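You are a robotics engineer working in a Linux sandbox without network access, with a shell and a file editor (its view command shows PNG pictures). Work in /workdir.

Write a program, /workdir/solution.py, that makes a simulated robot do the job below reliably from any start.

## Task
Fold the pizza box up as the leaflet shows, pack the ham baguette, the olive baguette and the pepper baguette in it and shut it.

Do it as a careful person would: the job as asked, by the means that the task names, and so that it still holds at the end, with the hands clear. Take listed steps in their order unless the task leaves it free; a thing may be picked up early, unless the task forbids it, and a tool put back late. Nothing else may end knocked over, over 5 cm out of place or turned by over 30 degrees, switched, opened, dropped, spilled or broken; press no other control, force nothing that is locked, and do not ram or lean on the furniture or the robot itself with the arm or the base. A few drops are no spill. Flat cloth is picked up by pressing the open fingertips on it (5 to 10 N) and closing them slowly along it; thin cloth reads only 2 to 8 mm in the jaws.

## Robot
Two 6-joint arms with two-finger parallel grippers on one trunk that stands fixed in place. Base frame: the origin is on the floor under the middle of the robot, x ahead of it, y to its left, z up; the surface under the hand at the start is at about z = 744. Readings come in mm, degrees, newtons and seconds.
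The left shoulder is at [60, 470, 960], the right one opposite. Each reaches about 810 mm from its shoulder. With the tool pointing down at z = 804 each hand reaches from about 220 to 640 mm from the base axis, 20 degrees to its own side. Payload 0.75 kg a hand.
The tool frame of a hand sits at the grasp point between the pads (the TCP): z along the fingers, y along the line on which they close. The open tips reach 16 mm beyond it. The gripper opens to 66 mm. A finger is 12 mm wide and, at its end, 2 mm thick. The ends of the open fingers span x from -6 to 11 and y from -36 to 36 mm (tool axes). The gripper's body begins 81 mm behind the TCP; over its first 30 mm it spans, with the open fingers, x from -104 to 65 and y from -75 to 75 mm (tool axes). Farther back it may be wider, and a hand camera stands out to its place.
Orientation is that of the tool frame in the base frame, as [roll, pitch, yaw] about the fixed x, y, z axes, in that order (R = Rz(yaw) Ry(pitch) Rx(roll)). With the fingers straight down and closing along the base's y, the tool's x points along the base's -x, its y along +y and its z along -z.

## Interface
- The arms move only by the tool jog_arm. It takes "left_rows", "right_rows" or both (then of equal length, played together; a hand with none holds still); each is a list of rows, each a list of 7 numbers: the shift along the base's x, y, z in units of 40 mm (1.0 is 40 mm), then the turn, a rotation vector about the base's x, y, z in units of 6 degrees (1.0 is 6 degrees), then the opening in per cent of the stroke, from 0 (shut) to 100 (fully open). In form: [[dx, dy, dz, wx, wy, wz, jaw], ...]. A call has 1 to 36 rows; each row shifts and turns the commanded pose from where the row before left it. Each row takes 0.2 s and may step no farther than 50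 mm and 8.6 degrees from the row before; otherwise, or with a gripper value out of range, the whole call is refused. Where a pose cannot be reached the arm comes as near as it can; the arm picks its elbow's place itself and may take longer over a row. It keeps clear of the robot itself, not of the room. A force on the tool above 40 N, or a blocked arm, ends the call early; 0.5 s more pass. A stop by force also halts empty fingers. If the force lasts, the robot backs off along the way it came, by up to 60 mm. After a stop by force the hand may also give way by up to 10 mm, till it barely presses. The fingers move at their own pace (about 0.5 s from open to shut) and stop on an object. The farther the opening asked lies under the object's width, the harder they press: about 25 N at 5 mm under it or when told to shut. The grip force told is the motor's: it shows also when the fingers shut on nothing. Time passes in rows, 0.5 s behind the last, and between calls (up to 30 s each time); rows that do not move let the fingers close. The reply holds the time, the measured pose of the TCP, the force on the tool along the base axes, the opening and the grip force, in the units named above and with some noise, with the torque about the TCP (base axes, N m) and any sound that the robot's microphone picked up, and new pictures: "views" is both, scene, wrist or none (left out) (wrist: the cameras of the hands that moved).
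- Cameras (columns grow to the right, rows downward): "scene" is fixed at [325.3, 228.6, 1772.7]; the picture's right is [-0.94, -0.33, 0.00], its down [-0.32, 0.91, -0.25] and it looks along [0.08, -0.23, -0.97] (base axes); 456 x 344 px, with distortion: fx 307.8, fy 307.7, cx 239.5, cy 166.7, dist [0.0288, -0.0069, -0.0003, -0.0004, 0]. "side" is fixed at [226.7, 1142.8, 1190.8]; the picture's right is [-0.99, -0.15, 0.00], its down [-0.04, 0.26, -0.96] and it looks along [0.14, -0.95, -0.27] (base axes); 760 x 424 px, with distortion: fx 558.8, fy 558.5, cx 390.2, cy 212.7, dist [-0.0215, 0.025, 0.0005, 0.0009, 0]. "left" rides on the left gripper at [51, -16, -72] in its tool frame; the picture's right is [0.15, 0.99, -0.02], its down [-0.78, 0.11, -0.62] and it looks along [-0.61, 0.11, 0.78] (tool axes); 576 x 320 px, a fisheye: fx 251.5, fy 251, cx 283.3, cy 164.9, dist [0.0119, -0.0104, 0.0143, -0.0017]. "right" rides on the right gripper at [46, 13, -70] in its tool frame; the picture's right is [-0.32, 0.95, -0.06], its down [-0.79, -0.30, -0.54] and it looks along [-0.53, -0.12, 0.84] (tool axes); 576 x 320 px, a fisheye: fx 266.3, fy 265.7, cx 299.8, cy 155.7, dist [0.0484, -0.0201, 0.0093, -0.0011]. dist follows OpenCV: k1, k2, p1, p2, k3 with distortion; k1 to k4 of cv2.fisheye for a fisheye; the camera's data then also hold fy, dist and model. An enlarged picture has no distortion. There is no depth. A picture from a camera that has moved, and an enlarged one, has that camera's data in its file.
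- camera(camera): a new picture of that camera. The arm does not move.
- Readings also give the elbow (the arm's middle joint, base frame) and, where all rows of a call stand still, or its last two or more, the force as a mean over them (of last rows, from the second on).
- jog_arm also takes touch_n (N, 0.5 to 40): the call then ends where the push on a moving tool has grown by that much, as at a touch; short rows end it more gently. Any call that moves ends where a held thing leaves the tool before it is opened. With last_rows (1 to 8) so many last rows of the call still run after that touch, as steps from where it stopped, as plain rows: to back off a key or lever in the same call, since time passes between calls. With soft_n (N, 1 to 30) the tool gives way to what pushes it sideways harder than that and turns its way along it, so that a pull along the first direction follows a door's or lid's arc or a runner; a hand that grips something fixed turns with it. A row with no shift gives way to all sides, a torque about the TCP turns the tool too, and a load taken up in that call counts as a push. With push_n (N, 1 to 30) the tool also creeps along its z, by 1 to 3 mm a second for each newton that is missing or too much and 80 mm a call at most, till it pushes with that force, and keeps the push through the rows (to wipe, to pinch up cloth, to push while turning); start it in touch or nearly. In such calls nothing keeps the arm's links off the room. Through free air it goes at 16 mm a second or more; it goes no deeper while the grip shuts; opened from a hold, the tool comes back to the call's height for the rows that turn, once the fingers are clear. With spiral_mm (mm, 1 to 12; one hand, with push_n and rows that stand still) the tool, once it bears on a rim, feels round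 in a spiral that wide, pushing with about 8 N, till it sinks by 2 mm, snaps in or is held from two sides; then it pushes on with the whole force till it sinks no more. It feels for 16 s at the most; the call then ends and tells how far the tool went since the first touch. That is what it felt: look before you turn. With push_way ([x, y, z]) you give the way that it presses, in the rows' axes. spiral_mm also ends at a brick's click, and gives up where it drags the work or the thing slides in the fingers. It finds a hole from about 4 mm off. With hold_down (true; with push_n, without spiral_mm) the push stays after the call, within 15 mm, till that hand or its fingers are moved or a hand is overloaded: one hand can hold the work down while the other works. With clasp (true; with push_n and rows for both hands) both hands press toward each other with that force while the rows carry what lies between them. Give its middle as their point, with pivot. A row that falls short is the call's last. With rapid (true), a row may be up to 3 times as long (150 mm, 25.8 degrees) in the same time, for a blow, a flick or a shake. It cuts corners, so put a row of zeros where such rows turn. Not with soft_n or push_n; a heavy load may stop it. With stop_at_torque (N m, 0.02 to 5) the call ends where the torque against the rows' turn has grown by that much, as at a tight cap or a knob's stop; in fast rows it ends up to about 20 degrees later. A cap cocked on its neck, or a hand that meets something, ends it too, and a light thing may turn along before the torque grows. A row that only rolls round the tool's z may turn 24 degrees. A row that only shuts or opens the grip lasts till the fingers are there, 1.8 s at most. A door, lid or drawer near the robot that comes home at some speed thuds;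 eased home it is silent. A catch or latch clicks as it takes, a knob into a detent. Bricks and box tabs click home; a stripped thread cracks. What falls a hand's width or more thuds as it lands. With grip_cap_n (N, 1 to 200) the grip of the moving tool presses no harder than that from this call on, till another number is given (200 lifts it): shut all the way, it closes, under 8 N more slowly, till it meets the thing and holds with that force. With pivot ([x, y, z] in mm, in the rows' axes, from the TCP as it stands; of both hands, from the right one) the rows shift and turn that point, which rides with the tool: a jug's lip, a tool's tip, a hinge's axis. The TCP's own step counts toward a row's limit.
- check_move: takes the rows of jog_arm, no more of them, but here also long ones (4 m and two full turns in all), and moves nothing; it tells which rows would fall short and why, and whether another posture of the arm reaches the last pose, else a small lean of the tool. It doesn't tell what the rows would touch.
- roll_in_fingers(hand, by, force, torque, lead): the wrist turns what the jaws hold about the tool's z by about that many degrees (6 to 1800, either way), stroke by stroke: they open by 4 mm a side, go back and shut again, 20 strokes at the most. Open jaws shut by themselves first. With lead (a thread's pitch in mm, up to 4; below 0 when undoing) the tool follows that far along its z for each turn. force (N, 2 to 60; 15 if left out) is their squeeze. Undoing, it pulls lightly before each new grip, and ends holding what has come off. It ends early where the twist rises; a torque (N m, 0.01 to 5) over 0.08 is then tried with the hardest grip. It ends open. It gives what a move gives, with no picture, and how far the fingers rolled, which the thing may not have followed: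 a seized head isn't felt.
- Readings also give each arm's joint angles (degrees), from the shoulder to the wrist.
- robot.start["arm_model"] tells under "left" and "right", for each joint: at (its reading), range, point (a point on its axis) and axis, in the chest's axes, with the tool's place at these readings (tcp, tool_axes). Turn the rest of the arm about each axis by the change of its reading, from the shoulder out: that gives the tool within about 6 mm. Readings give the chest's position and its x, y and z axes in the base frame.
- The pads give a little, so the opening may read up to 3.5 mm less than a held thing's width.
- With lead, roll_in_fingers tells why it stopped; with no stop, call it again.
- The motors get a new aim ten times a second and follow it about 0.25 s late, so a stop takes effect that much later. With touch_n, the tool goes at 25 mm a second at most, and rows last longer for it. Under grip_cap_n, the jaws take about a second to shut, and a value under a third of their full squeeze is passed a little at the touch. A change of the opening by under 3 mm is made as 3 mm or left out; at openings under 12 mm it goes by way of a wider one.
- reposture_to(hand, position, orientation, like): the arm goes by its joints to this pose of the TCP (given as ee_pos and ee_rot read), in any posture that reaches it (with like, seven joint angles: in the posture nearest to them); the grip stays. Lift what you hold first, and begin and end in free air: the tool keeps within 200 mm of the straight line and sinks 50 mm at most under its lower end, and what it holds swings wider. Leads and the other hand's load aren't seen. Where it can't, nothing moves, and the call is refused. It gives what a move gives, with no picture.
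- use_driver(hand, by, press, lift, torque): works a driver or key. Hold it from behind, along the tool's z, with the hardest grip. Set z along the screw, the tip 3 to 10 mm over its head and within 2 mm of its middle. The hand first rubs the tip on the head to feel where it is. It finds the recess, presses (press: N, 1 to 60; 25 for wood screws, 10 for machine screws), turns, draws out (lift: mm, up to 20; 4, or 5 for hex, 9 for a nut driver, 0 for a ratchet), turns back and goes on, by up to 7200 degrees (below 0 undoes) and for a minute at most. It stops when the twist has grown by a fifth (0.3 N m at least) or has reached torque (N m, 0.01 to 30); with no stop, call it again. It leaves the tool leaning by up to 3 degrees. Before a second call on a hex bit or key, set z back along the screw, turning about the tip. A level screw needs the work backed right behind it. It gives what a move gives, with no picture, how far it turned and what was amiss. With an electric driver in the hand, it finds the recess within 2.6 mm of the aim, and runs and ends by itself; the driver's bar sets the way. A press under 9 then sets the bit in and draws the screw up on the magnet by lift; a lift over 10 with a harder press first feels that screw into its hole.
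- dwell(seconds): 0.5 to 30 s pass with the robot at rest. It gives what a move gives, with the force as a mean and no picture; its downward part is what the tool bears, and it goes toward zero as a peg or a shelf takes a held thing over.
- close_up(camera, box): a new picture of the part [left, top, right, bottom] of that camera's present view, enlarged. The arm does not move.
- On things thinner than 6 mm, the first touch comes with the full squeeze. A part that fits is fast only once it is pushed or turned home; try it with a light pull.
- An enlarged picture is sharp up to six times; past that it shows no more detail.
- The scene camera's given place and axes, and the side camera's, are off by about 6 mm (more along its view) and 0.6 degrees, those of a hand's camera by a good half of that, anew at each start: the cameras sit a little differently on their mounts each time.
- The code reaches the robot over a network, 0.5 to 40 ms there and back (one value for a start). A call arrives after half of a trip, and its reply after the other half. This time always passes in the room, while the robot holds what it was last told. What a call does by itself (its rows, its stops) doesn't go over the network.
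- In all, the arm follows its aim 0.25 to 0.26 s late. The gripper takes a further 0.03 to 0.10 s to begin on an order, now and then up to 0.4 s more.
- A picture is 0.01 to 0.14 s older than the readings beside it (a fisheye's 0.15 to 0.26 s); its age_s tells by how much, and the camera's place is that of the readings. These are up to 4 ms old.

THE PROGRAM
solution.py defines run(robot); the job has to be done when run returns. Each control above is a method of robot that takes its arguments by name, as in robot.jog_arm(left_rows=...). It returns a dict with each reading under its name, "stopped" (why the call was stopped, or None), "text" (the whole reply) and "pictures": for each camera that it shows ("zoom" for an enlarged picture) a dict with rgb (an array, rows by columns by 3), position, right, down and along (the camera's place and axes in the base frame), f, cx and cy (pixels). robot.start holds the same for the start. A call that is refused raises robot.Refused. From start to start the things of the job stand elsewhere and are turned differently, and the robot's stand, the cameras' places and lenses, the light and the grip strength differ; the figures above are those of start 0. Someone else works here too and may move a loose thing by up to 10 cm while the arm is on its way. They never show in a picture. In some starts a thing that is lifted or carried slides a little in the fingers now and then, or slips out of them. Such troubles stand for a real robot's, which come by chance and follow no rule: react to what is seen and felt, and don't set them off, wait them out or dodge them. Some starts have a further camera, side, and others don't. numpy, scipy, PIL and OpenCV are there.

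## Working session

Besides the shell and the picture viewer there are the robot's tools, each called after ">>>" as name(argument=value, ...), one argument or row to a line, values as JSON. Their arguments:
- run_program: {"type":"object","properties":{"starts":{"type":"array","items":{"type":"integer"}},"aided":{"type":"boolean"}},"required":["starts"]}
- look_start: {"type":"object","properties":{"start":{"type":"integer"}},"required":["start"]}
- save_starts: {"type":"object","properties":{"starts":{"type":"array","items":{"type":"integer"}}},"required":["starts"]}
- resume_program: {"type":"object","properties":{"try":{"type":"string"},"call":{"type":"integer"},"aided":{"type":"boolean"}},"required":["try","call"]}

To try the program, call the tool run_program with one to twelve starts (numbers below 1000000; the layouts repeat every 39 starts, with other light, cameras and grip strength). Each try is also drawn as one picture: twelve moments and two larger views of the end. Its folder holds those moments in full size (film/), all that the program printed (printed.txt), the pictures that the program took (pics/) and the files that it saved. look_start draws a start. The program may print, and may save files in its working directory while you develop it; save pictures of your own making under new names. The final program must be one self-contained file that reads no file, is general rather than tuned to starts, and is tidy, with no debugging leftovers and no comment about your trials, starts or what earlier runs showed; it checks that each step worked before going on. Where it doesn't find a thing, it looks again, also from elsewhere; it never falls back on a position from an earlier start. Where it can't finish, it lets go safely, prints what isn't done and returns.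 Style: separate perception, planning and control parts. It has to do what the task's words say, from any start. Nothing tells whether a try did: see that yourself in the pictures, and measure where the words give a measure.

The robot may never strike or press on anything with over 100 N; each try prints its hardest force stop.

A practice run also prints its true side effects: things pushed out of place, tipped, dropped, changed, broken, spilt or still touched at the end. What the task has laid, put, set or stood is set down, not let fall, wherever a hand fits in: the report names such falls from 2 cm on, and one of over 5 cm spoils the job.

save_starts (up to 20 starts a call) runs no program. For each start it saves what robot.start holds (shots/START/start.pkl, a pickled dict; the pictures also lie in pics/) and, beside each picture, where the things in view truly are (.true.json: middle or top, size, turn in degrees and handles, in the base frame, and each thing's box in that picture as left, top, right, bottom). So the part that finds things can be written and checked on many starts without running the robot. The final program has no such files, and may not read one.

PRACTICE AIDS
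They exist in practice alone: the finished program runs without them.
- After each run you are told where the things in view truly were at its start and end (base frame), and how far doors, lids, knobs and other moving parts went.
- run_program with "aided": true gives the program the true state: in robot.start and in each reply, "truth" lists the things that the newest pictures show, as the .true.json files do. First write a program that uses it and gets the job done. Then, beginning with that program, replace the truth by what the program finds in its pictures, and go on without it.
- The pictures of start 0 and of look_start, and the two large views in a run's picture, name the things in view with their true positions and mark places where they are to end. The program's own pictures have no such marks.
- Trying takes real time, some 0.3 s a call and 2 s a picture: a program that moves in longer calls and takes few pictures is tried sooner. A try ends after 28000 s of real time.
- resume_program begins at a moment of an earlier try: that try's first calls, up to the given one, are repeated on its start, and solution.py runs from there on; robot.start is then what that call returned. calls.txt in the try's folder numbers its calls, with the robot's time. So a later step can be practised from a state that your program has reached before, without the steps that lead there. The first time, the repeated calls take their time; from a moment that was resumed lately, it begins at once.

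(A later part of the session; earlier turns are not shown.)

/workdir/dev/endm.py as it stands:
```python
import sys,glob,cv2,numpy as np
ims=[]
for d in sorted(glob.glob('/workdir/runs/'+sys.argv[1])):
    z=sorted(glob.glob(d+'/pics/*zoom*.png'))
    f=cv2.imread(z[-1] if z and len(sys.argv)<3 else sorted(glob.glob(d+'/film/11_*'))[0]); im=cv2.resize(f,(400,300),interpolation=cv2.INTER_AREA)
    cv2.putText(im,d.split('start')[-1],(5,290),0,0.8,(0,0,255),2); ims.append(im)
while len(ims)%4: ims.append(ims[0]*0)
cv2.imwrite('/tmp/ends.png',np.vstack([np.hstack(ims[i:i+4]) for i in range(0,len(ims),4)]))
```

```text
truly, at the start (base frame, mm): pizza box middle [440.0, -186.0, 746.0], turned 153.0 degrees; ham baguette middle [551.0, 200.0, 758.0], turned 104.0 degrees; pizza box inside top [439.0, -188.0, 748.0], turned 153.0 degrees; olive baguette middle [403.0, 149.0, 758.0], turned 120.0 degrees; pepper baguette middle [478.0, 185.0, 758.0], turned -76.0 degrees; pizza box right side middle [336.0, -135.0, 746.0], turned to 0.0 degrees (shut 90.0, open 0.0); pizza box right front ear middle [391.0, -25.0, 746.0], turned to -0.0 degrees (shut 90.0, open 0.0); pizza box right back ear middle [283.0, -242.0, 746.0], turned to 0.0 degrees (shut 90.0, open 0.0); pizza box front wall middle [494.0, -78.0, 746.0], turned to -0.0 degrees (shut 90.0, open 0.0); baking tray middle [482.0, 181.0, 750.0], turned 109.0 degrees; pizza box wall top middle [506.0, -54.0, 746.0], turned to -0.0 degrees (shut 90.0, open 0.0); pizza box back wall middle [386.0, -294.0, 746.0], turned to -0.0 degrees (shut 90.0, open 0.0); pizza box inner wall middle [518.0, -30.0, 746.0], turned to 0.0 degrees (shut 90.0, open 0.0); pizza box left side middle [543.0, -238.0, 746.0], turned to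 0.0 degrees (shut 90.0, open 0.0); pizza box right lid wing middle [238.0, -353.0, 746.0], turned to 0.0 degrees (shut 90.0, open 0.0); pizza box left front ear middle [598.0, -128.0, 746.0], turned to -0.0 degrees (shut 90.0, open 0.0)
truly, at the end (base frame, mm): pizza box middle [356.0, -60.0, 746.0], turned 171.0 degrees; ham baguette middle [350.0, -125.0, 757.0], turned 174.0 degrees; pizza box inside top [355.0, -62.0, 748.0], turned 171.0 degrees; olive baguette middle [360.0, -68.0, 757.0], turned 171.0 degrees; pepper baguette middle [370.0, -8.0, 757.0], turned -10.0 degrees; pizza box left back ear middle [405.0, -163.0, 770.0], turned to 89.4 degrees (shut 90.0, open 0.0); pizza box back wall middle [340.0, -157.0, 770.0], turned to 87.5 degrees (shut 90.0, open 0.0); baking tray middle [481.0, 182.0, 750.0], turned 109.0 degrees; pizza box right back ear middle [277.0, -143.0, 770.0], turned to 89.7 degrees (shut 90.0, open 0.0); leaflet middle [738.0, -284.0, 877.0], turned -106.0 degrees; pizza box left lid wing middle [439.0, -78.0, 773.0], turned to 94.8 degrees (shut 90.0, open 0.0); pizza box lid middle [355.0, -67.0, 792.0], turned to 93.8 degrees (shut 90.0, open 0.0); pizza box left side middle [446.0, -75.0, 770.0], turned to 89.4 degrees (shut 90.0, open 0.0); pizza box wall top middle [370.0, 32.0, 795.0], turned to 80.9 degrees (shut 90.0, open 0.0)
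truly, parts that move: pizza box right side turns from 90 (shut) to 0 (open) degrees: 0 at the start, 0 to 149.5 on the way, 89.4 at the end; pizza box right front ear turns from 90 (shut) to 0 (open) degrees: -0 at the start, -39.7 to 128.4 on the way, 89.6 at the end; pizza box right back ear turns from 90 (shut) to 0 (open) degrees: 0 at the start, -39.6 to 158.4 on the way, 89.7 at the end; pizza box front wall turns from 90 (shut) to 0 (open) degrees: -0 at the start, -0 to 91.3 on the way, 89.5 at the end; pizza box wall top turns from 90 (shut) to 0 (open) degrees: -0 at the start, -0.1 to 98.7 on the way, 80.9 at the end; pizza box back wall turns from 90 (shut) to 0 (open) degrees: -0 at the start, -0.5 to 90.5 on the way, 87.5 at the end; pizza box inner wall turns from 90 (shut) to 0 (open) degrees: 0 at the start, 0 to 109.4 on the way, 98.1 at the end; pizza box left side turns from 90 (shut) to 0 (open) degrees: 0 at the start, 0 to 146.3 on the way, 89.4 at the end
The box is folded, packed and shut.

start 343: the program ran to its end; ended at 961 s after 575 calls; force stops 0; side effects: none; picture: runs/078_start343/film.png
truly, at the start (base frame, mm): pizza box middle [327.0, -212.0, 749.0], turned 171.0 degrees; ham baguette middle [447.0, 264.0, 761.0], turned 122.0 degrees; pizza box inside top [326.0, -214.0, 750.0], turned 171.0 degrees; olive baguette middle [387.0, 106.0, 761.0], turned 154.0 degrees; pepper baguette middle [405.0, 164.0, 761.0], turned 146.0 degrees; pizza box front wall middle [346.0, -93.0, 749.0], turned to -0.0 degrees (shut 90.0, open 0.0); pizza box wall top middle [350.0, -66.0, 749.0], turned to -0.0 degrees (shut 90.0, open 0.0); pizza box inner wall middle [355.0, -39.0, 749.0], turned to 0.0 degrees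 (shut 90.0, open 0.0); baking tray middle [404.0, 184.0, 753.0], turned -19.0 degrees; pizza box right front ear middle [232.0, -73.0, 749.0], turned to -0.0 degrees (shut 90.0, open 0.0); pizza box left front ear middle [460.0, -110.0, 749.0], turned to -0.0 degrees (shut 90.0, open 0.0); pizza box right side middle [212.0, -194.0, 749.0], turned to 0.0 degrees (shut 90.0, open 0.0); pizza box left side middle [441.0, -231.0, 749.0], turned to 0.0 degrees (shut 90.0, open 0.0); pizza box back wall middle [307.0, -331.0, 749.0], turned to -0.0 degrees (shut 90.0, open 0.0); pizza box right back ear middle [193.0, -312.0, 749.0], turned to 0.0 degrees (shut 90.0, open 0.0); pizza box left back ear middle [421.0, -349.0, 749.0], turned to 0.0 degrees (shut 90.0, open 0.0)
truly, at the end (base frame, mm): pizza box middle [301.0, -69.0, 749.0], turned 175.0 degrees; ham baguette middle [291.0, -130.0, 760.0], turned 174.0 degrees; pizza box inside top [301.0, -71.0, 750.0], turned 175.0 degrees; olive baguette middle [294.0, -73.0, 760.0], turned 175.0 degrees; pepper baguette middle [305.0, -14.0, 760.0], turned 174.0 degrees; leaflet middle [607.0, -373.0, 880.0], turned -90.0 degrees; baking tray middle [404.0, 184.0, 753.0], turned -19.0 degrees; pizza box left back ear middle [357.0, -168.0, 773.0], turned to 89.5 degrees (shut 90.0, open 0.0); pizza box back wall middle [293.0, -166.0, 773.0], turned to 87.5 degrees (shut 90.0, open 0.0); pizza box left lid wing middle [386.0, -81.0, 776.0], turned to 95.0 degrees (shut 90.0, open 0.0); pizza box left side middle [393.0, -77.0, 773.0], turned to 89.4 degrees (shut 90.0, open 0.0); pizza box lid middle [301.0, -76.0, 795.0], turned to 93.8 degrees (shut 90.0, open 0.0)
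truly, parts that move: pizza box front wall turns from 90 (shut) to 0 (open) degrees: -0 at the start, -0 to 91.3 on the way, 89.5 at the end; pizza box wall top turns from 90 (shut) to 0 (open) degrees: -0 at the start, -0 to 97.9 on the way, 80.9 at the end; pizza box inner wall turns from 90 (shut) to 0 (open) degrees: 0 at the start, 0 to 109 on the way, 98.2 at the end; pizza box right front ear turns from 90 (shut) to 0 (open) degrees: -0 at the start, -32.3 to 126.5 on the way, 89.6 at the end; pizza box left front ear turns from 90 (shut) to 0 (open) degrees: -0 at the start, -44 to 135.7 on the way, 89.6 at the end; pizza box right side turns from 90 (shut) to 0 (open) degrees: 0 at the start, 0 to 147.8 on the way, 89.4 at the end; pizza box left side turns from 90 (shut) to 0 (open) degrees: 0 at the start, 0 to 150.9 on the way, 89.4 at the end; pizza box back wall turns from 90 (shut) to 0 (open) degrees: -0 at the start, -0.5 to 90.5 on the way, 87.5 at the end
The box is folded, packed and shut.

start 344: the program ran to its end; ended at 1021 s after 594 calls; force stops 0; side effects: none; picture: runs/078_start344/film.png
truly, at the start (base frame, mm): pizza box middle [387.0, -246.0, 748.0], turned -174.0 degrees; ham baguette middle [490.0, 142.0, 761.0], turned -6.0 degrees; pizza box inside top [387.0, -248.0, 750.0], turned -174.0 degrees; olive baguette middle [549.0, 245.0, 761.0], turned 143.0 degrees; pepper baguette middle [478.0, 65.0, 761.0], turned -10.0 degrees; baking tray middle [507.0, 153.0, 753.0], turned -24.0 degrees; pizza box front wall middle [373.0, -126.0, 748.0], turned to -0.0 degrees (shut 90.0, open 0.0); pizza box wall top middle [370.0, -99.0, 748.0], turned to -0.0 degrees (shut 90.0, open 0.0); pizza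 box inner wall middle [367.0, -72.0, 748.0], turned to 0.0 degrees (shut 90.0, open 0.0); pizza box right front ear middle [258.0, -138.0, 748.0], turned to -0.0 degrees (shut 90.0, open 0.0); pizza box right side middle [272.0, -259.0, 748.0], turned to 0.0 degrees (shut 90.0, open 0.0); pizza box left front ear middle [488.0, -112.0, 748.0], turned to -0.0 degrees (shut 90.0, open 0.0); pizza box left side middle [502.0, -233.0, 748.0], turned to 0.0 degrees (shut 90.0, open 0.0); pizza box back wall middle [400.0, -366.0, 748.0], turned to -0.0 degrees (shut 90.0, open 0.0); pizza box right back ear middle [285.0, -379.0, 748.0], turned to 0.0 degrees (shut 90.0, open 0.0); pizza box left back ear middle [515.0, -353.0, 748.0], turned to 0.0 degrees (shut 90.0, open 0.0)
truly, at the end (base frame, mm): pizza box middle [336.0, -102.0, 748.0], turned 173.0 degrees; ham baguette middle [317.0, -165.0, 760.0], turned -4.0 degrees; pizza box inside top [336.0, -104.0, 750.0], turned 173.0 degrees; olive baguette middle [337.0, -114.0, 760.0], turned 171.0 degrees; pepper baguette middle [352.0, -50.0, 760.0], turned -7.0 degrees; pizza box left back ear middle [390.0, -202.0, 773.0], turned to 89.4 degrees (shut 90.0, open 0.0); pizza box back wall middle [325.0, -199.0, 773.0], turned to 87.5 degrees (shut 90.0, open 0.0); pizza box right back ear middle [261.0, -187.0, 773.0], turned to 90.3 degrees (shut 90.0, open 0.0); pizza box left lid wing middle [423.0, -116.0, 777.0], turned to 87.7 degrees (shut 90.0, open 0.0); pizza box lid middle [336.0, -109.0, 796.0], turned to 93.1 degrees (shut 90.0, open 0.0); pizza box left side middle [428.0, -113.0, 773.0], turned to 89.4 degrees (shut 90.0, open 0.0); baking tray middle [514.0, 148.0, 753.0], turned -23.0 degrees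; leaflet middle [765.0, -303.0, 880.0], turned -102.0 degrees; pizza box right lid wing middle [250.0, -96.0, 777.0], turned to 92.7 degrees (shut 90.0, open 0.0); pizza box right side middle [245.0, -92.0, 773.0], turned to 89.2 degrees (shut 90.0, open 0.0)
truly, parts that move: pizza box front wall turns from 90 (shut) to 0 (open) degrees: -0 at the start, -0 to 91.1 on the way, 89.5 at the end; pizza box wall top turns from 90 (shut) to 0 (open) degrees: -0 at the start, -0 to 98.2 on the way, 80.8 at the end; pizza box inner wall turns from 90 (shut) to 0 (open) degrees: 0 at the start, 0 to 109.1 on the way, 98.3 at the end; pizza box right front ear turns from 90 (shut) to 0 (open) degrees: -0 at the start, -38.8 to 139.6 on the way, 89.6 at the end; pizza box right side turns from 90 (shut) to 0 (open) degrees: 0 at the start, 0 to 149.2 on the way, 89.2 at the end; pizza box left front ear turns from 90 (shut) to 0 (open) degrees: -0 at the start, -72.8 to 132.4 on the way, 89.6 at the end; pizza box left side turns from 90 (shut) to 0 (open) degrees: 0 at the start, 0 to 159.1 on the way, 89.4 at the end; pizza box back wall turns from 90 (shut) to 0 (open) degrees: -0 at the start, -1 to 90.5 on the way, 87.5 at the end
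The box is folded, packed and shut.

start 345: the program ran to its end; ended at 1062 s after 643 calls; force stops 0; side effects: none; picture: runs/078_start345/film.png
truly, at the start (base frame, mm): pizza box middle [453.0, -127.0, 735.0], turned 173.0 degrees; ham baguette middle [530.0, 199.0, 748.0], turned -69.0 degrees; pizza box inside top [453.0, -129.0, 737.0], turned 173.0 degrees; olive baguette middle [374.0, 223.0, 748.0], turned 110.0 degrees; pepper baguette middle [435.0, 217.0, 748.0], turned -69.0 degrees; baking tray middle [448.0, 209.0, 739.0], turned -89.0 degrees; pizza box right side middle [339.0, -112.0, 735.0], turned to 0.0 degrees (shut 90.0, open 0.0); pizza box right front ear middle [355.0, 9.0, 735.0], turned to -0.0 degrees (shut 90.0, open 0.0); pizza box right back ear middle [323.0, -231.0, 735.0], turned to 0.0 degrees (shut 90.0, open 0.0); pizza box front wall middle [469.0, -7.0, 735.0], turned to -0.0 degrees (shut 90.0, open 0.0); pizza box wall top middle [472.0, 20.0, 735.0], turned to -0.0 degrees (shut 90.0, open 0.0); pizza box back wall middle [438.0, -247.0, 735.0], turned to -0.0 degrees (shut 90.0, open 0.0); pizza box inner wall middle [476.0, 46.0, 735.0], turned to 0.0 degrees (shut 90.0, open 0.0); pizza box left side middle [568.0, -142.0, 735.0], turned to 0.0 degrees (shut 90.0, open 0.0); pizza box left front ear middle [584.0, -21.0, 735.0], turned to -0.0 degrees (shut 90.0, open 0.0); pizza box right lid wing middle [317.0, -351.0, 735.0], turned to 0.0 degrees (shut 90.0, open 0.0)
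truly, at the end (base frame, mm): pizza box middle [364.0, -22.0, 735.0], turned 178.0 degrees; ham baguette middle [362.0, -85.0, 747.0], turned -2.0 degrees; pizza box inside top [364.0, -23.0, 737.0], turned 178.0 degrees; olive baguette middle [368.0, -41.0, 747.0], turned 178.0 degrees; pepper baguette middle [369.0, 25.0, 747.0], turned -2.0 degrees; baking tray middle [449.0, 209.0, 739.0], turned -89.0 degrees; leaflet middle [719.0, -295.0, 866.0], turned -83.0 degrees; pizza box left back ear middle [426.0, -117.0, 760.0], turned to 89.5 degrees (shut 90.0, open 0.0); pizza box back wall middle [361.0, -118.0, 759.0], turned to 89.0 degrees (shut 90.0, open 0.0); pizza box wall top middle [368.0, 72.0, 784.0], turned to 81.1 degrees (shut 90.0, open 0.0); pizza box right back ear middle [296.0, -113.0, 759.0], turned to 89.5 degrees (shut 90.0, open 0.0); pizza box front wall middle [368.0, 75.0, 759.0], turned to 89.5 degrees (shut 90.0, open 0.0); pizza box left front ear middle [430.0, 70.0, 760.0], turned to 89.6 degrees (shut 90.0, open 0.0); pizza box inner wall middle [368.0, 68.0, 761.0], turned to 97.9 degrees (shut 90.0, open 0.0); pizza box lid flap middle [367.0, 64.0, 760.0], turned to 88.1 degrees (shut 90.0, open 0.0); pizza box right front ear middle [305.0, 74.0, 759.0], turned to 89.6 degrees (shut 90.0, open 0.0)
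truly, parts that move: pizza box right side turns from 90 (shut) to 0 (open) degrees: 0 at the start, 0 to 154.7 on the way, 89.7 at the end; pizza box right front ear turns from 90 (shut) to 0 (open) degrees: -0 at the start, -58.1 to 135.9 on the way, 89.6 at the end; pizza box right back ear turns from 90 (shut) to 0 (open) degrees: 0 at the start, -58.1 to 145.4 on the way, 89.5 at the end; pizza box front wall turns from 90 (shut) to 0 (open) degrees: -0 at the start, -0 to 90.6 on the way, 89.5 at the end; pizza box wall top turns from 90 (shut) to 0 (open) degrees: -0 at the start, -0 to 97.7 on the way, 81.1 at the end; pizza box back wall turns from 90 (shut) to 0 (open) degrees: -0 at the start, -0.4 to 90.5 on the way, 89 at the end; pizza box inner wall turns from 90 (shut) to 0 (open) degrees: 0 at the start, 0 to 109.1 on the way, 97.9 at the end; pizza box left side turns from 90 (shut) to 0 (open) degrees: 0 at the start, 0 to 146.9 on the way, 89.3 at the end
The box is folded, packed and shut.

start 346: the program ran to its end; ended at 1074 s after 634 calls; force stops 0; side effects: none; picture: runs/078_start346/film.png
truly, at the start (base frame, mm): pizza box middle [299.0, -111.0, 751.0], turned 175.0 degrees; ham baguette middle [401.0, 290.0, 763.0], turned 97.0 degrees; pizza box inside top [299.0, -113.0, 752.0], turned 175.0 degrees; olive baguette middle [325.0, 283.0, 763.0], turned -91.0 degrees; pepper baguette middle [256.0, 282.0, 763.0], turned -100.0 degrees; baking tray middle [321.0, 273.0, 754.0], turned -88.0 degrees; pizza box front wall middle [310.0, 9.0, 751.0], turned to -0.0 degrees (shut 90.0, open 0.0); pizza box left front ear middle [425.0, 1.0, 751.0], turned to -0.0 degrees (shut 90.0, open 0.0); pizza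 box wall top middle [312.0, 37.0, 751.0], turned to -0.0 degrees (shut 90.0, open 0.0); pizza box left side middle [414.0, -121.0, 751.0], turned to 0.0 degrees (shut 90.0, open 0.0); pizza box inner wall middle [315.0, 63.0, 751.0], turned to 0.0 degrees (shut 90.0, open 0.0); leaflet middle [571.0, -124.0, 882.0], turned -95.0 degrees; pizza box right front ear middle [195.0, 21.0, 751.0], turned to -0.0 degrees (shut 90.0, open 0.0); pizza box right side middle [184.0, -101.0, 751.0], turned to 0.0 degrees (shut 90.0, open 0.0); pizza box back wall middle [288.0, -231.0, 751.0], turned to -0.0 degrees (shut 90.0, open 0.0); pizza box left back ear middle [403.0, -241.0, 751.0], turned to 0.0 degrees (shut 90.0, open 0.0)
truly, at the end (base frame, mm): pizza box middle [341.0, -76.0, 751.0], turned 168.0 degrees; ham baguette middle [332.0, -138.0, 763.0], turned 169.0 degrees; pizza box inside top [340.0, -77.0, 752.0], turned 168.0 degrees; olive baguette middle [344.0, -92.0, 763.0], turned -13.0 degrees; pepper baguette middle [360.0, -26.0, 763.0], turned 167.0 degrees; baking tray middle [328.0, 292.0, 754.0], turned -85.0 degrees; pizza box left back ear middle [385.0, -181.0, 775.0], turned to 89.6 degrees (shut 90.0, open 0.0); pizza box back wall middle [321.0, -170.0, 775.0], turned to 89.6 degrees (shut 90.0, open 0.0); leaflet middle [587.0, -123.0, 882.0], turned -95.0 degrees; pizza box left lid wing middle [423.0, -96.0, 778.0], turned to 97.3 degrees (shut 90.0, open 0.0); pizza box left side middle [430.0, -95.0, 775.0], turned to 89.3 degrees (shut 90.0, open 0.0); pizza box lid middle [340.0, -81.0, 796.0], turned to 91.9 degrees (shut 90.0, open 0.0); pizza box wall top middle [360.0, 16.0, 799.0], turned to 80.8 degrees (shut 90.0, open 0.0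)
truly, parts that move: pizza box front wall turns from 90 (shut) to 0 (open) degrees: -0 at the start, -0 to 90.6 on the way, 89.5 at the end; pizza box left front ear turns from 90 (shut) to 0 (open) degrees: -0 at the start, -70.2 to 140 on the way, 89.6 at the end; pizza box wall top turns from 90 (shut) to 0 (open) degrees: -0 at the start, -0 to 98.5 on the way, 80.8 at the end; pizza box left side turns from 90 (shut) to 0 (open) degrees: 0 at the start, 0 to 158.3 on the way, 89.3 at the end; pizza box inner wall turns from 90 (shut) to 0 (open) degrees: 0 at the start, 0 to 109.2 on the way, 98.3 at the end; pizza box right front ear turns from 90 (shut) to 0 (open) degrees: -0 at the start, -36.1 to 129.5 on the way, 89.6 at the end; pizza box right side turns from 90 (shut) to 0 (open) degrees: 0 at the start, 0 to 148.6 on the way, 89.4 at the end; pizza box back wall turns from 90 (shut) to 0 (open) degrees: -0 at the start, -1.4 to 90.5 on the way, 89.6 at the end
The box is folded, packed and shut.

start 347: the program ran to its end; ended at 999 s after 595 calls; force stops 0; side effects: none; picture: runs/078_start347/film.png
truly, at the start (base frame, mm): pizza box middle [474.0, -59.0, 750.0], turned -179.0 degrees; ham baguette middle [341.0, 307.0, 762.0], turned 111.0 degrees; pizza box inside top [474.0, -61.0, 752.0], turned -179.0 degrees; olive baguette middle [422.0, 304.0, 762.0], turned -58.0 degrees; pepper baguette middle [489.0, 321.0, 762.0], turned -73.0 degrees; baking tray middle [412.0, 316.0, 754.0], turned -94.0 degrees; pizza box inner wall middle [469.0, 116.0, 750.0], turned to 0.0 degrees (shut 90.0, open 0.0); pizza box wall top middle [470.0, 89.0, 750.0], turned to -0.0 degrees (shut 90.0, open 0.0); pizza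 box front wall middle [471.0, 62.0, 750.0], turned to -0.0 degrees (shut 90.0, open 0.0); pizza box right front ear middle [355.0, 61.0, 750.0], turned to -0.0 degrees (shut 90.0, open 0.0); pizza box right side middle [358.0, -62.0, 750.0], turned to 0.0 degrees (shut 90.0, open 0.0); pizza box right back ear middle [361.0, -182.0, 750.0], turned to 0.0 degrees (shut 90.0, open 0.0); pizza box left front ear middle [586.0, 66.0, 750.0], turned to -0.0 degrees (shut 90.0, open 0.0); pizza box back wall middle [477.0, -180.0, 750.0], turned to -0.0 degrees (shut 90.0, open 0.0); pizza box right lid wing middle [374.0, -301.0, 750.0], turned to 0.0 degrees (shut 90.0, open 0.0); pizza box left side middle [589.0, -56.0, 750.0], turned to 0.0 degrees (shut 90.0, open 0.0)
truly, at the end (base frame, mm): pizza box middle [364.0, 26.0, 750.0], turned 179.0 degrees; ham baguette middle [360.0, -36.0, 762.0], turned 179.0 degrees; pizza box inside top [364.0, 25.0, 752.0], turned 179.0 degrees; olive baguette middle [360.0, 20.0, 762.0], turned -2.0 degrees; pepper baguette middle [361.0, 80.0, 762.0], turned -2.0 degrees; baking tray middle [412.0, 316.0, 754.0], turned -94.0 degrees; pizza box wall top middle [366.0, 120.0, 799.0], turned to 81.0 degrees (shut 90.0, open 0.0); pizza box front wall middle [366.0, 123.0, 775.0], turned to 89.5 degrees (shut 90.0, open 0.0); pizza box left front ear middle [428.0, 119.0, 775.0], turned to 89.6 degrees (shut 90.0, open 0.0); pizza box inner wall middle [365.0, 116.0, 776.0], turned to 98.1 degrees (shut 90.0, open 0.0); pizza box lid flap middle [365.0, 112.0, 779.0], turned to 89.2 degrees (shut 90.0, open 0.0); pizza box right front ear middle [303.0, 121.0, 775.0], turned to 89.6 degrees (shut 90.0, open 0.0); pizza box left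 back ear middle [427.0, -68.0, 775.0], turned to 89.5 degrees (shut 90.0, open 0.0); pizza box back wall middle [362.0, -70.0, 775.0], turned to 89.2 degrees (shut 90.0, open 0.0); pizza box right back ear middle [298.0, -66.0, 775.0], turned to 89.5 degrees (shut 90.0, open 0.0); pizza box lid middle [364.0, 21.0, 799.0], turned to 90.8 degrees (shut 90.0, open 0.0)
truly, parts that move: pizza box inner wall turns from 90 (shut) to 0 (open) degrees: 0 at the start, 0 to 109.7 on the way, 98.1 at the end; pizza box wall top turns from 90 (shut) to 0 (open) degrees: -0 at the start, -0 to 98.6 on the way, 81 at the end; pizza box front wall turns from 90 (shut) to 0 (open) degrees: -0 at the start, -0 to 90.6 on the way, 89.5 at the end; pizza box right front ear turns from 90 (shut) to 0 (open) degrees: -0 at the start, -57.1 to 136.7 on the way, 89.6 at the end; pizza box right side turns from 90 (shut) to 0 (open) degrees: 0 at the start, 0 to 154.3 on the way, 89.6 at the end; pizza box right back ear turns from 90 (shut) to 0 (open) degrees: 0 at the start, -57.1 to 149.4 on the way, 89.5 at the end; pizza box left front ear turns from 90 (shut) to 0 (open) degrees: -0 at the start, -35.8 to 139.3 on the way, 89.6 at the end; pizza box back wall turns from 90 (shut) to 0 (open) degrees: -0 at the start, -0.9 to 90.5 on the way, 89.2 at the end
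Trouble in raising the sides: the left hand is held up
The box is folded, packed and shut.
```

>>> run_program(
  starts=[348,349,350],
)

```text
start 348: the program ran to its end; ended at 1034 s after 615 calls; force stops 0; side effects: none; picture: runs/079_start348/film.png
truly, at the start (base frame, mm): pizza box middle [300.0, -171.0, 743.0], turned 174.0 degrees; ham baguette middle [313.0, 346.0, 756.0], turned 16.0 degrees; pizza box inside top [300.0, -173.0, 745.0], turned 174.0 degrees; olive baguette middle [311.0, 266.0, 756.0], turned -11.0 degrees; pepper baguette middle [329.0, 173.0, 756.0], turned -18.0 degrees; baking tray middle [323.0, 254.0, 747.0], turned 179.0 degrees; pizza box front wall middle [313.0, -51.0, 743.0], turned to -0.0 degrees (shut 90.0, open 0.0); pizza box wall top middle [316.0, -23.0, 743.0], turned to -0.0 degrees (shut 90.0, open 0.0); pizza box inner wall middle [318.0, 3.0, 743.0], turned to 0.0 degrees (shut 90.0, open 0.0); pizza box right front ear middle [198.0, -37.0, 743.0], turned to -0.0 degrees (shut 90.0, open 0.0); pizza box right side middle [185.0, -159.0, 743.0], turned to 0.0 degrees (shut 90.0, open 0.0); pizza box left front ear middle [428.0, -61.0, 743.0], turned to -0.0 degrees (shut 90.0, open 0.0); pizza box left side middle [416.0, -183.0, 743.0], turned to 0.0 degrees (shut 90.0, open 0.0); pizza box back wall middle [288.0, -291.0, 743.0], turned to -0.0 degrees (shut 90.0, open 0.0); pizza box right back ear middle [173.0, -279.0, 743.0], turned to 0.0 degrees (shut 90.0, open 0.0); pizza box left back ear middle [403.0, -302.0, 743.0], turned to 0.0 degrees (shut 90.0, open 0.0)
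truly, at the end (base frame, mm): pizza box middle [378.0, -39.0, 743.0], turned 169.0 degrees; ham baguette middle [365.0, -101.0, 755.0], turned -11.0 degrees; pizza box inside top [378.0, -40.0, 745.0], turned 169.0 degrees; olive baguette middle [374.0, -42.0, 755.0], turned -11.0 degrees; pepper baguette middle [393.0, 16.0, 755.0], turned -10.0 degrees; baking tray middle [323.0, 254.0, 747.0], turned 179.0 degrees; pizza box left back ear middle [425.0, -143.0, 767.0], turned to 89.4 degrees (shut 90.0, open 0.0); leaflet middle [635.0, -170.0, 874.0], turned -104.0 degrees; pizza box back wall middle [360.0, -135.0, 767.0], turned to 87.6 degrees (shut 90.0, open 0.0); pizza box right back ear middle [298.0, -119.0, 767.0], turned to 89.6 degrees (shut 90.0, open 0.0); pizza box lid middle [377.0, -46.0, 789.0], turned to 93.9 degrees (shut 90.0, open 0.0); pizza box wall top middle [396.0, 53.0, 792.0], turned to 80.7 degrees (shut 90.0, open 0.0); pizza box left lid wing middle [461.0, -59.0, 770.0], turned to 95.7 degrees (shut 90.0, open 0.0); pizza box left side middle [469.0, -56.0, 767.0], turned to 89.4 degrees (shut 90.0, open 0.0); pizza box front wall middle [396.0, 56.0, 767.0], turned to 89.5 degrees (shut 90.0, open 0.0); pizza box right front ear middle [334.0, 65.0, 768.0], turned to 89.6 degrees (shut 90.0, open 0.0)
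truly, parts that move: pizza box front wall turns from 90 (shut) to 0 (open) degrees: -0 at the start, -0 to 91.3 on the way, 89.5 at the end; pizza box wall top turns from 90 (shut) to 0 (open) degrees: -0 at the start, -0 to 98.2 on the way, 80.7 at the end; pizza box inner wall turns from 90 (shut) to 0 (open) degrees: 0 at the start, 0 to 108.8 on the way, 98.3 at the end; pizza box right front ear turns from 90 (shut) to 0 (open) degrees: -0 at the start, -41.1 to 131.9 on the way, 89.6 at the end; pizza box right side turns from 90 (shut) to 0 (open) degrees: 0 at the start, 0 to 149.9 on the way, 89.4 at the end; pizza box left front ear turns from 90 (shut) to 0 (open) degrees: -0 at the start, -69.6 to 140.6 on the way, 89.6 at the end; pizza box left side turns from 90 (shut) to 0 (open) degrees: 0 at the start, 0 to 158.2 on the way, 89.4 at the end; pizza box back wall turns from 90 (shut) to 0 (open) degrees: -0 at the start, -0.5 to 90.5 on the way, 87.6 at the end
The box is folded, packed and shut.

start 349: the program ran to its end; ended at 1111 s after 639 calls; force stops 0; side effects: none; picture: runs/079_start349/film.png
truly, at the start (base frame, mm): pizza box middle [338.0, -238.0, 747.0], turned 172.0 degrees; ham baguette middle [436.0, 68.0, 759.0], turned -115.0 degrees; pizza box inside top [338.0, -239.0, 749.0], turned 172.0 degrees; olive baguette middle [362.0, 94.0, 759.0], turned 70.0 degrees; pepper baguette middle [513.0, 49.0, 759.0], turned 75.0 degrees; pizza box left side middle [453.0, -255.0, 747.0], turned to 0.0 degrees (shut 90.0, open 0.0); pizza box left back ear middle [435.0, -374.0, 747.0], turned to 0.0 degrees (shut 90.0, open 0.0); baking tray middle [430.0, 76.0, 751.0], turned -114.0 degrees; pizza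 box back wall middle [320.0, -357.0, 747.0], turned to -0.0 degrees (shut 90.0, open 0.0); pizza box inner wall middle [364.0, -65.0, 747.0], turned to 0.0 degrees (shut 90.0, open 0.0); leaflet middle [641.0, -392.0, 879.0], turned -106.0 degrees; pizza box wall top middle [360.0, -91.0, 747.0], turned to -0.0 degrees (shut 90.0, open 0.0); pizza box front wall middle [356.0, -118.0, 747.0], turned to -0.0 degrees (shut 90.0, open 0.0); pizza box left front ear middle [470.0, -134.0, 747.0], turned to -0.0 degrees (shut 90.0, open 0.0); pizza box left lid wing middle [408.0, -490.0, 747.0], turned to 0.0 degrees (shut 90.0, open 0.0); pizza box right front ear middle [242.0, -100.0, 747.0], turned to -0.0 degrees (shut 90.0, open 0.0)
truly, at the end (base frame, mm): pizza box middle [312.0, -108.0, 747.0], turned 174.0 degrees; ham baguette middle [304.0, -173.0, 758.0], turned 176.0 degrees; pizza box inside top [312.0, -110.0, 749.0], turned 174.0 degrees; olive baguette middle [311.0, -117.0, 758.0], turned -5.0 degrees; pepper baguette middle [315.0, -60.0, 758.0], turned 176.0 degrees; leaflet middle [641.0, -392.0, 879.0], turned -106.0 degrees; pizza box left back ear middle [366.0, -208.0, 772.0], turned to 89.4 degrees (shut 90.0, open 0.0); pizza box back wall middle [301.0, -205.0, 772.0], turned to 87.9 degrees (shut 90.0, open 0.0); pizza box right back ear middle [237.0, -194.0, 772.0], turned to 89.4 degrees (shut 90.0, open 0.0); pizza box left lid wing middle [396.0, -122.0, 775.0], turned to 96.0 degrees (shut 90.0, open 0.0); pizza box left side middle [403.0, -119.0, 772.0], turned to 89.4 degrees (shut 90.0, open 0.0); pizza box lid middle [311.0, -115.0, 794.0], turned to 93.3 degrees (shut 90.0, open 0.0); baking tray middle [431.0, 77.0, 751.0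], turned -114.0 degrees; pizza box right lid wing middle [227.0, -103.0, 775.0], turned to 96.5 degrees (shut 90.0, open 0.0); pizza box right side middle [221.0, -98.0, 772.0], turned to 89.4 degrees (shut 90.0, open 0.0)
truly, parts that move: pizza box left side turns from 90 (shut) to 0 (open) degrees: 0 at the start, 0 to 157.9 on the way, 89.4 at the end; pizza box left back ear turns from 90 (shut) to 0 (open) degrees: 0 at the start, -68.5 to 147.7 on the way, 89.4 at the end; pizza box back wall turns from 90 (shut) to 0 (open) degrees: -0 at the start, -0.7 to 90.5 on the way, 87.9 at the end; pizza box inner wall turns from 90 (shut) to 0 (open) degrees: 0 at the start, 0 to 109.3 on the way, 97.4 at the end; pizza box wall top turns from 90 (shut) to 0 (open) degrees: -0 at the start, -0.1 to 98.4 on the way, 81.6 at the end; pizza box front wall turns from 90 (shut) to 0 (open) degrees: -0 at the start, -0 to 91.3 on the way, 89.5 at the end; pizza box left front ear turns from 90 (shut) to 0 (open) degrees: -0 at the start, -68.5 to 135.5 on the way, 89.6 at the end; pizza box left lid wing turns from 90 (shut) to 0 (open) degrees: 0 at the start, 0 to 163.6 on the way, 96 at the end
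The box is folded, packed and shut.

start 350: the program ran to its end; ended at 937 s after 550 calls; force stops 0; side effects: none; picture: runs/079_start350/film.png
truly, at the start (base frame, mm): pizza box middle [353.0, -135.0, 737.0], turned 172.0 degrees; ham baguette middle [527.0, 249.0, 750.0], turned 20.0 degrees; pizza box inside top [353.0, -137.0, 739.0], turned 172.0 degrees; olive baguette middle [358.0, 278.0, 750.0], turned -89.0 degrees; pepper baguette middle [428.0, 255.0, 750.0], turned 73.0 degrees; baking tray middle [447.0, 263.0, 741.0], turned -108.0 degrees; pizza box right side middle [239.0, -120.0, 737.0], turned to 0.0 degrees (shut 90.0, open 0.0); pizza box right front ear middle [255.0, 2.0, 737.0], turned to -0.0 degrees (shut 90.0, open 0.0); pizza box front wall middle [370.0, -16.0, 737.0], turned to -0.0 degrees (shut 90.0, open 0.0); pizza box wall top middle [373.0, 11.0, 737.0], turned to -0.0 degrees (shut 90.0, open 0.0); pizza box inner wall middle [377.0, 38.0, 737.0], turned to 0.0 degrees (shut 90.0, open 0.0); pizza box right back ear middle [222.0, -239.0, 737.0], turned to 0.0 degrees (shut 90.0, open 0.0); pizza box back wall middle [337.0, -255.0, 737.0], turned to -0.0 degrees (shut 90.0, open 0.0); pizza box left side middle [468.0, -151.0, 737.0], turned to 0.0 degrees (shut 90.0, open 0.0); pizza box left front ear middle [484.0, -30.0, 737.0], turned to -0.0 degrees (shut 90.0, open 0.0); pizza box left back ear middle [451.0, -270.0, 737.0], turned to 0.0 degrees (shut 90.0, open 0.0)
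truly, at the end (base frame, mm): pizza box middle [333.0, 23.0, 737.0], turned -179.0 degrees; ham baguette middle [334.0, -38.0, 750.0], turned 0.0 degrees; pizza box inside top [333.0, 21.0, 739.0], turned -179.0 degrees; olive baguette middle [330.0, 17.0, 750.0], turned 1.0 degrees; pepper baguette middle [338.0, 75.0, 750.0], turned 1.0 degrees; baking tray middle [447.0, 264.0, 741.0], turned -108.0 degrees; pizza box wall top middle [332.0, 116.0, 786.0], turned to 80.3 degrees (shut 90.0, open 0.0); pizza box left front ear middle [394.0, 117.0, 762.0], turned to 89.6 degrees (shut 90.0, open 0.0); leaflet middle [674.0, -196.0, 869.0], turned -92.0 degrees; pizza box front wall middle [331.0, 119.0, 762.0], turned to 89.5 degrees (shut 90.0, open 0.0); pizza box lid flap middle [332.0, 108.0, 769.0], turned to 89.2 degrees (shut 90.0, open 0.0); pizza box inner wall middle [332.0, 112.0, 763.0], turned to 98.8 degrees (shut 90.0, open 0.0); pizza box right front ear middle [269.0, 115.0, 762.0], turned to 89.6 degrees (shut 90.0, open 0.0); pizza box left back ear middle [399.0, -70.0, 762.0], turned to 89.5 degrees (shut 90.0, open 0.0); pizza box back wall middle [334.0, -75.0, 762.0], turned to 88.5 degrees (shut 90.0, open 0.0); pizza box right back ear middle [269.0, -72.0, 762.0], turned to 89.5 degrees (shut 90.0, open 0.0)
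truly, parts that move: pizza box right side turns from 90 (shut) to 0 (open) degrees: 0 at the start, 0 to 144.5 on the way, 89.1 at the end; pizza box right front ear turns from 90 (shut) to 0 (open) degrees: -0 at the start, -23.3 to 138.8 on the way, 89.6 at the end; pizza box front wall turns from 90 (shut) to 0 (open) degrees: -0 at the start, -0 to 90.6 on the way, 89.5 at the end; pizza box wall top turns from 90 (shut) to 0 (open) degrees: -0 at the start, -0 to 98 on the way, 80.3 at the end; pizza box inner wall turns from 90 (shut) to 0 (open) degrees: 0 at the start, 0 to 109.3 on the way, 98.8 at the end; pizza box right back ear turns from 90 (shut) to 0 (open) degrees: 0 at the start, -23.2 to 144.4 on the way, 89.5 at the end; pizza box back wall turns from 90 (shut) to 0 (open) degrees: -0 at the start, -0.5 to 90.5 on the way, 88.5 at the end; pizza box left side turns from 90 (shut) to 0 (open) degrees: 0 at the start, 0 to 158.8 on the way, 89.1 at the end
The box is folded, packed and shut.
```

```bash
cd /workdir && md5sum solution.py runs/079_start350/solution.py && python3 dev/endm.py '07[89]*' f && ls -l /tmp/ends.png; for d in runs/075_* runs/076_* runs/078_* runs/079_*; do grep -H -v "^The box is folded" $d/printed.txt | cut -c1-170; done; grep -n -i "truth\|open(\|pickle\|imwrite\|\.save(\|debug\|start [0-9]\|trial\|TODO" solution.py; grep -n "print(\|^import\|^from" solution.py; python3 -m pyflakes solution.py 2>&1 | head; sed -n 1,30p solution.py; tail -60 solution.py
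```

```text
83aa977b341a19892c15088ff4c7c839  solution.py
83aa977b341a19892c15088ff4c7c839  runs/079_start350/solution.py
-rw-r--r-- 1 agent agent 1690537 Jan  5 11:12 /tmp/ends.png
runs/075_start321/printed.txt:Trouble in packing the ham baguette: stopped in row 10 (left hand): the held thing left the tool; the commanded pose is now the measured one
runs/076_start331/printed.txt:Trouble in packing the pepper baguette: stopped in row 5 (left hand): the held thing left the tool; the commanded pose is now the measured o
runs/076_start335/printed.txt:Trouble in packing the ham baguette: stopped in row 12 (left hand): the force on the tool passed its limit at 49 N (the readings are from af
runs/076_start335/printed.txt:Trouble in packing the ham baguette: stopped in row 12 (left hand): the force on the tool passed its limit at 45 N (the readings are from af
runs/078_start347/printed.txt:Trouble in raising the sides: the left hand is held up
8:import re
9:from contextlib import suppress
10:from dataclasses import dataclass, field, replace
11:from functools import cached_property
12:from itertools import compress, permutations, product
13:from random import random
15:import cv2
16:import numpy as np
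17:from scipy.ndimage import map_coordinates
18:from scipy.spatial.distance import cdist
19:from scipy.spatial.transform import Rotation
2296:                print(f"Trouble in {name}: {trouble}")
2315:        print("The box is folded, packed and shut.")
2317:        print(f"Not done: {', '.join(name for name, _, _ in steps)} ({trouble}).")
python3.13: No module named pyflakes
"""Fold a pizza box as its leaflet shows, pack three baguettes in it and shut it.

A model of the box's panels is fitted to the cameras' pictures; this also tells how far the arms' readings are off.
For each step the planner picks a stroke for one hand and a hold for the other, and the controller carries them out.
A step counts as done only when it is seen (or, for the tabs, heard) to be; otherwise it is tried again.
"""

import re
from contextlib import suppress
from dataclasses import dataclass, field, replace
from functools import cached_property
from itertools import compress, permutations, product
from random import random

import cv2
import numpy as np
from scipy.ndimage import map_coordinates
from scipy.spatial.distance import cdist
from scipy.spatial.transform import Rotation

# ======================================================================================
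# Geometry and kinematics (millimetres and degrees throughout)
# ======================================================================================

HANDS = ("left", "right")
UP = np.array([0.0, 0.0, 1.0])
DOWN = np.diag([-1.0, 1.0, -1.0])
FLANGE = np.array([[0.0, 0.0, 1.0], [0.0, 1.0, 0.0], [-1.0, 0.0, 0.0]])
UPPER_ARM = np.array([60.0, 0.0, 300.0])
FOREARM = 300.0
        """What is to be done, in order: each step's name, a test of whether it is done, and a try at it."""
        def folding(name, make_strokes, panels, enough, make_holds=hold_strokes):
            def left():
                return [panel for panel in panels if self.box.folds[panel] < enough - self.tries]

            return name, lambda: not left(), lambda: self.fold(make_strokes, make_holds, left())

        def packing(name):
            return f"packing the {name} baguette", lambda: self.lies_packed(name), lambda: self.pack(name)

        return [("finding the things", lambda: self.surveyed, self.survey),
                folding("raising the sides", side_strokes, ("near", "far"), 80),
                folding("turning the front ears in", ear_strokes, ("near front ear", "far front ear"), 56),
                folding("raising the front wall", front_strokes, ("front",), 25),
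                ("locking the front wall", lambda: self.eyes.tracker.locked,
                 lambda: self.fold(roll_strokes, side_holds, ["inner"])),
                folding("turning the back ears in", ear_strokes, ("near back ear", "far back ear"), 84, light_holds),
                folding("raising the back wall", back_strokes, ("back",), 22),
                folding("turning the wings in", wing_strokes, ("near wing", "far wing"), 47),
                folding("creasing the wings", pinch_strokes, ("near wing", "far wing"), 84),
                folding("turning the flap in", flap_strokes, ("flap",), 38),
                *map(packing, SLOTS),
                ("shutting the box", self.is_shut, self.shut)]

    def achieve(self, name, done, attempt):
        """Try at a step till it is seen to be done; later tries differ from the first ones."""
        upset, self.berth, self.brush = False, 0.0, 0.0
        for self.tries in range(TRIES + 1):
            try:
                if upset:
                    self.recover()
                self.whim, upset = 1.0 * (upset or self.tries > 1), False
                if done():
                    return
                if self.tries < TRIES:
                    attempt()
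            except (Trouble, ValueError, cv2.error, self.rig.robot.Refused) as trouble:
                print(f"Trouble in {name}: {trouble}")
                upset = True
        raise Trouble("it does not come right")

    def give_up(self):
        """Let go and draw back, as far as that can be done."""
        with suppress(Trouble, self.rig.robot.Refused):
            self.rig.let_go(*(arm for arm in self.rig.arms.values() if arm.at_work))
            if self.room:
                self.go({})


def run(robot):
    job = Job(robot)
    steps = job.steps()
    try:
        while steps:
            job.achieve(*steps[0])
            del steps[0]
        print("The box is folded, packed and shut.")
    except Exception as trouble:
        print(f"Not done: {', '.join(name for name, _, _ in steps)} ({trouble}).")
        job.give_up()
```

View /tmp/ends.png

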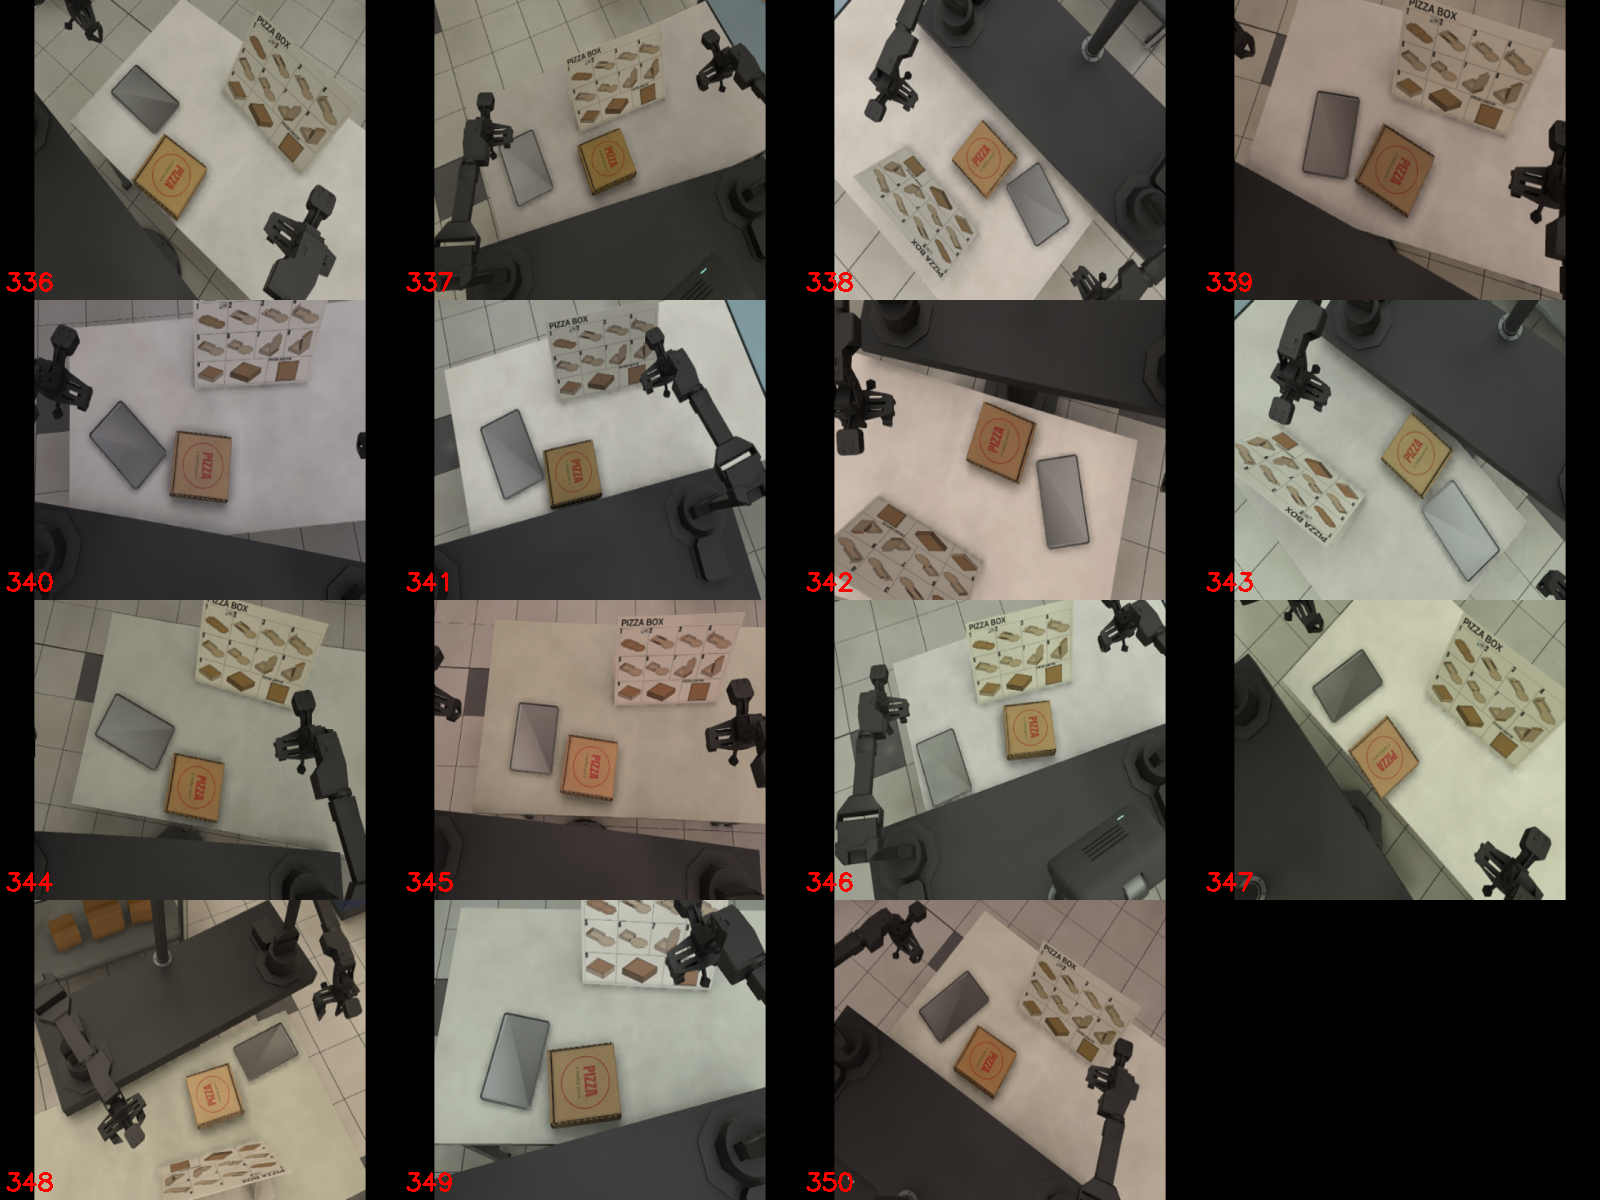

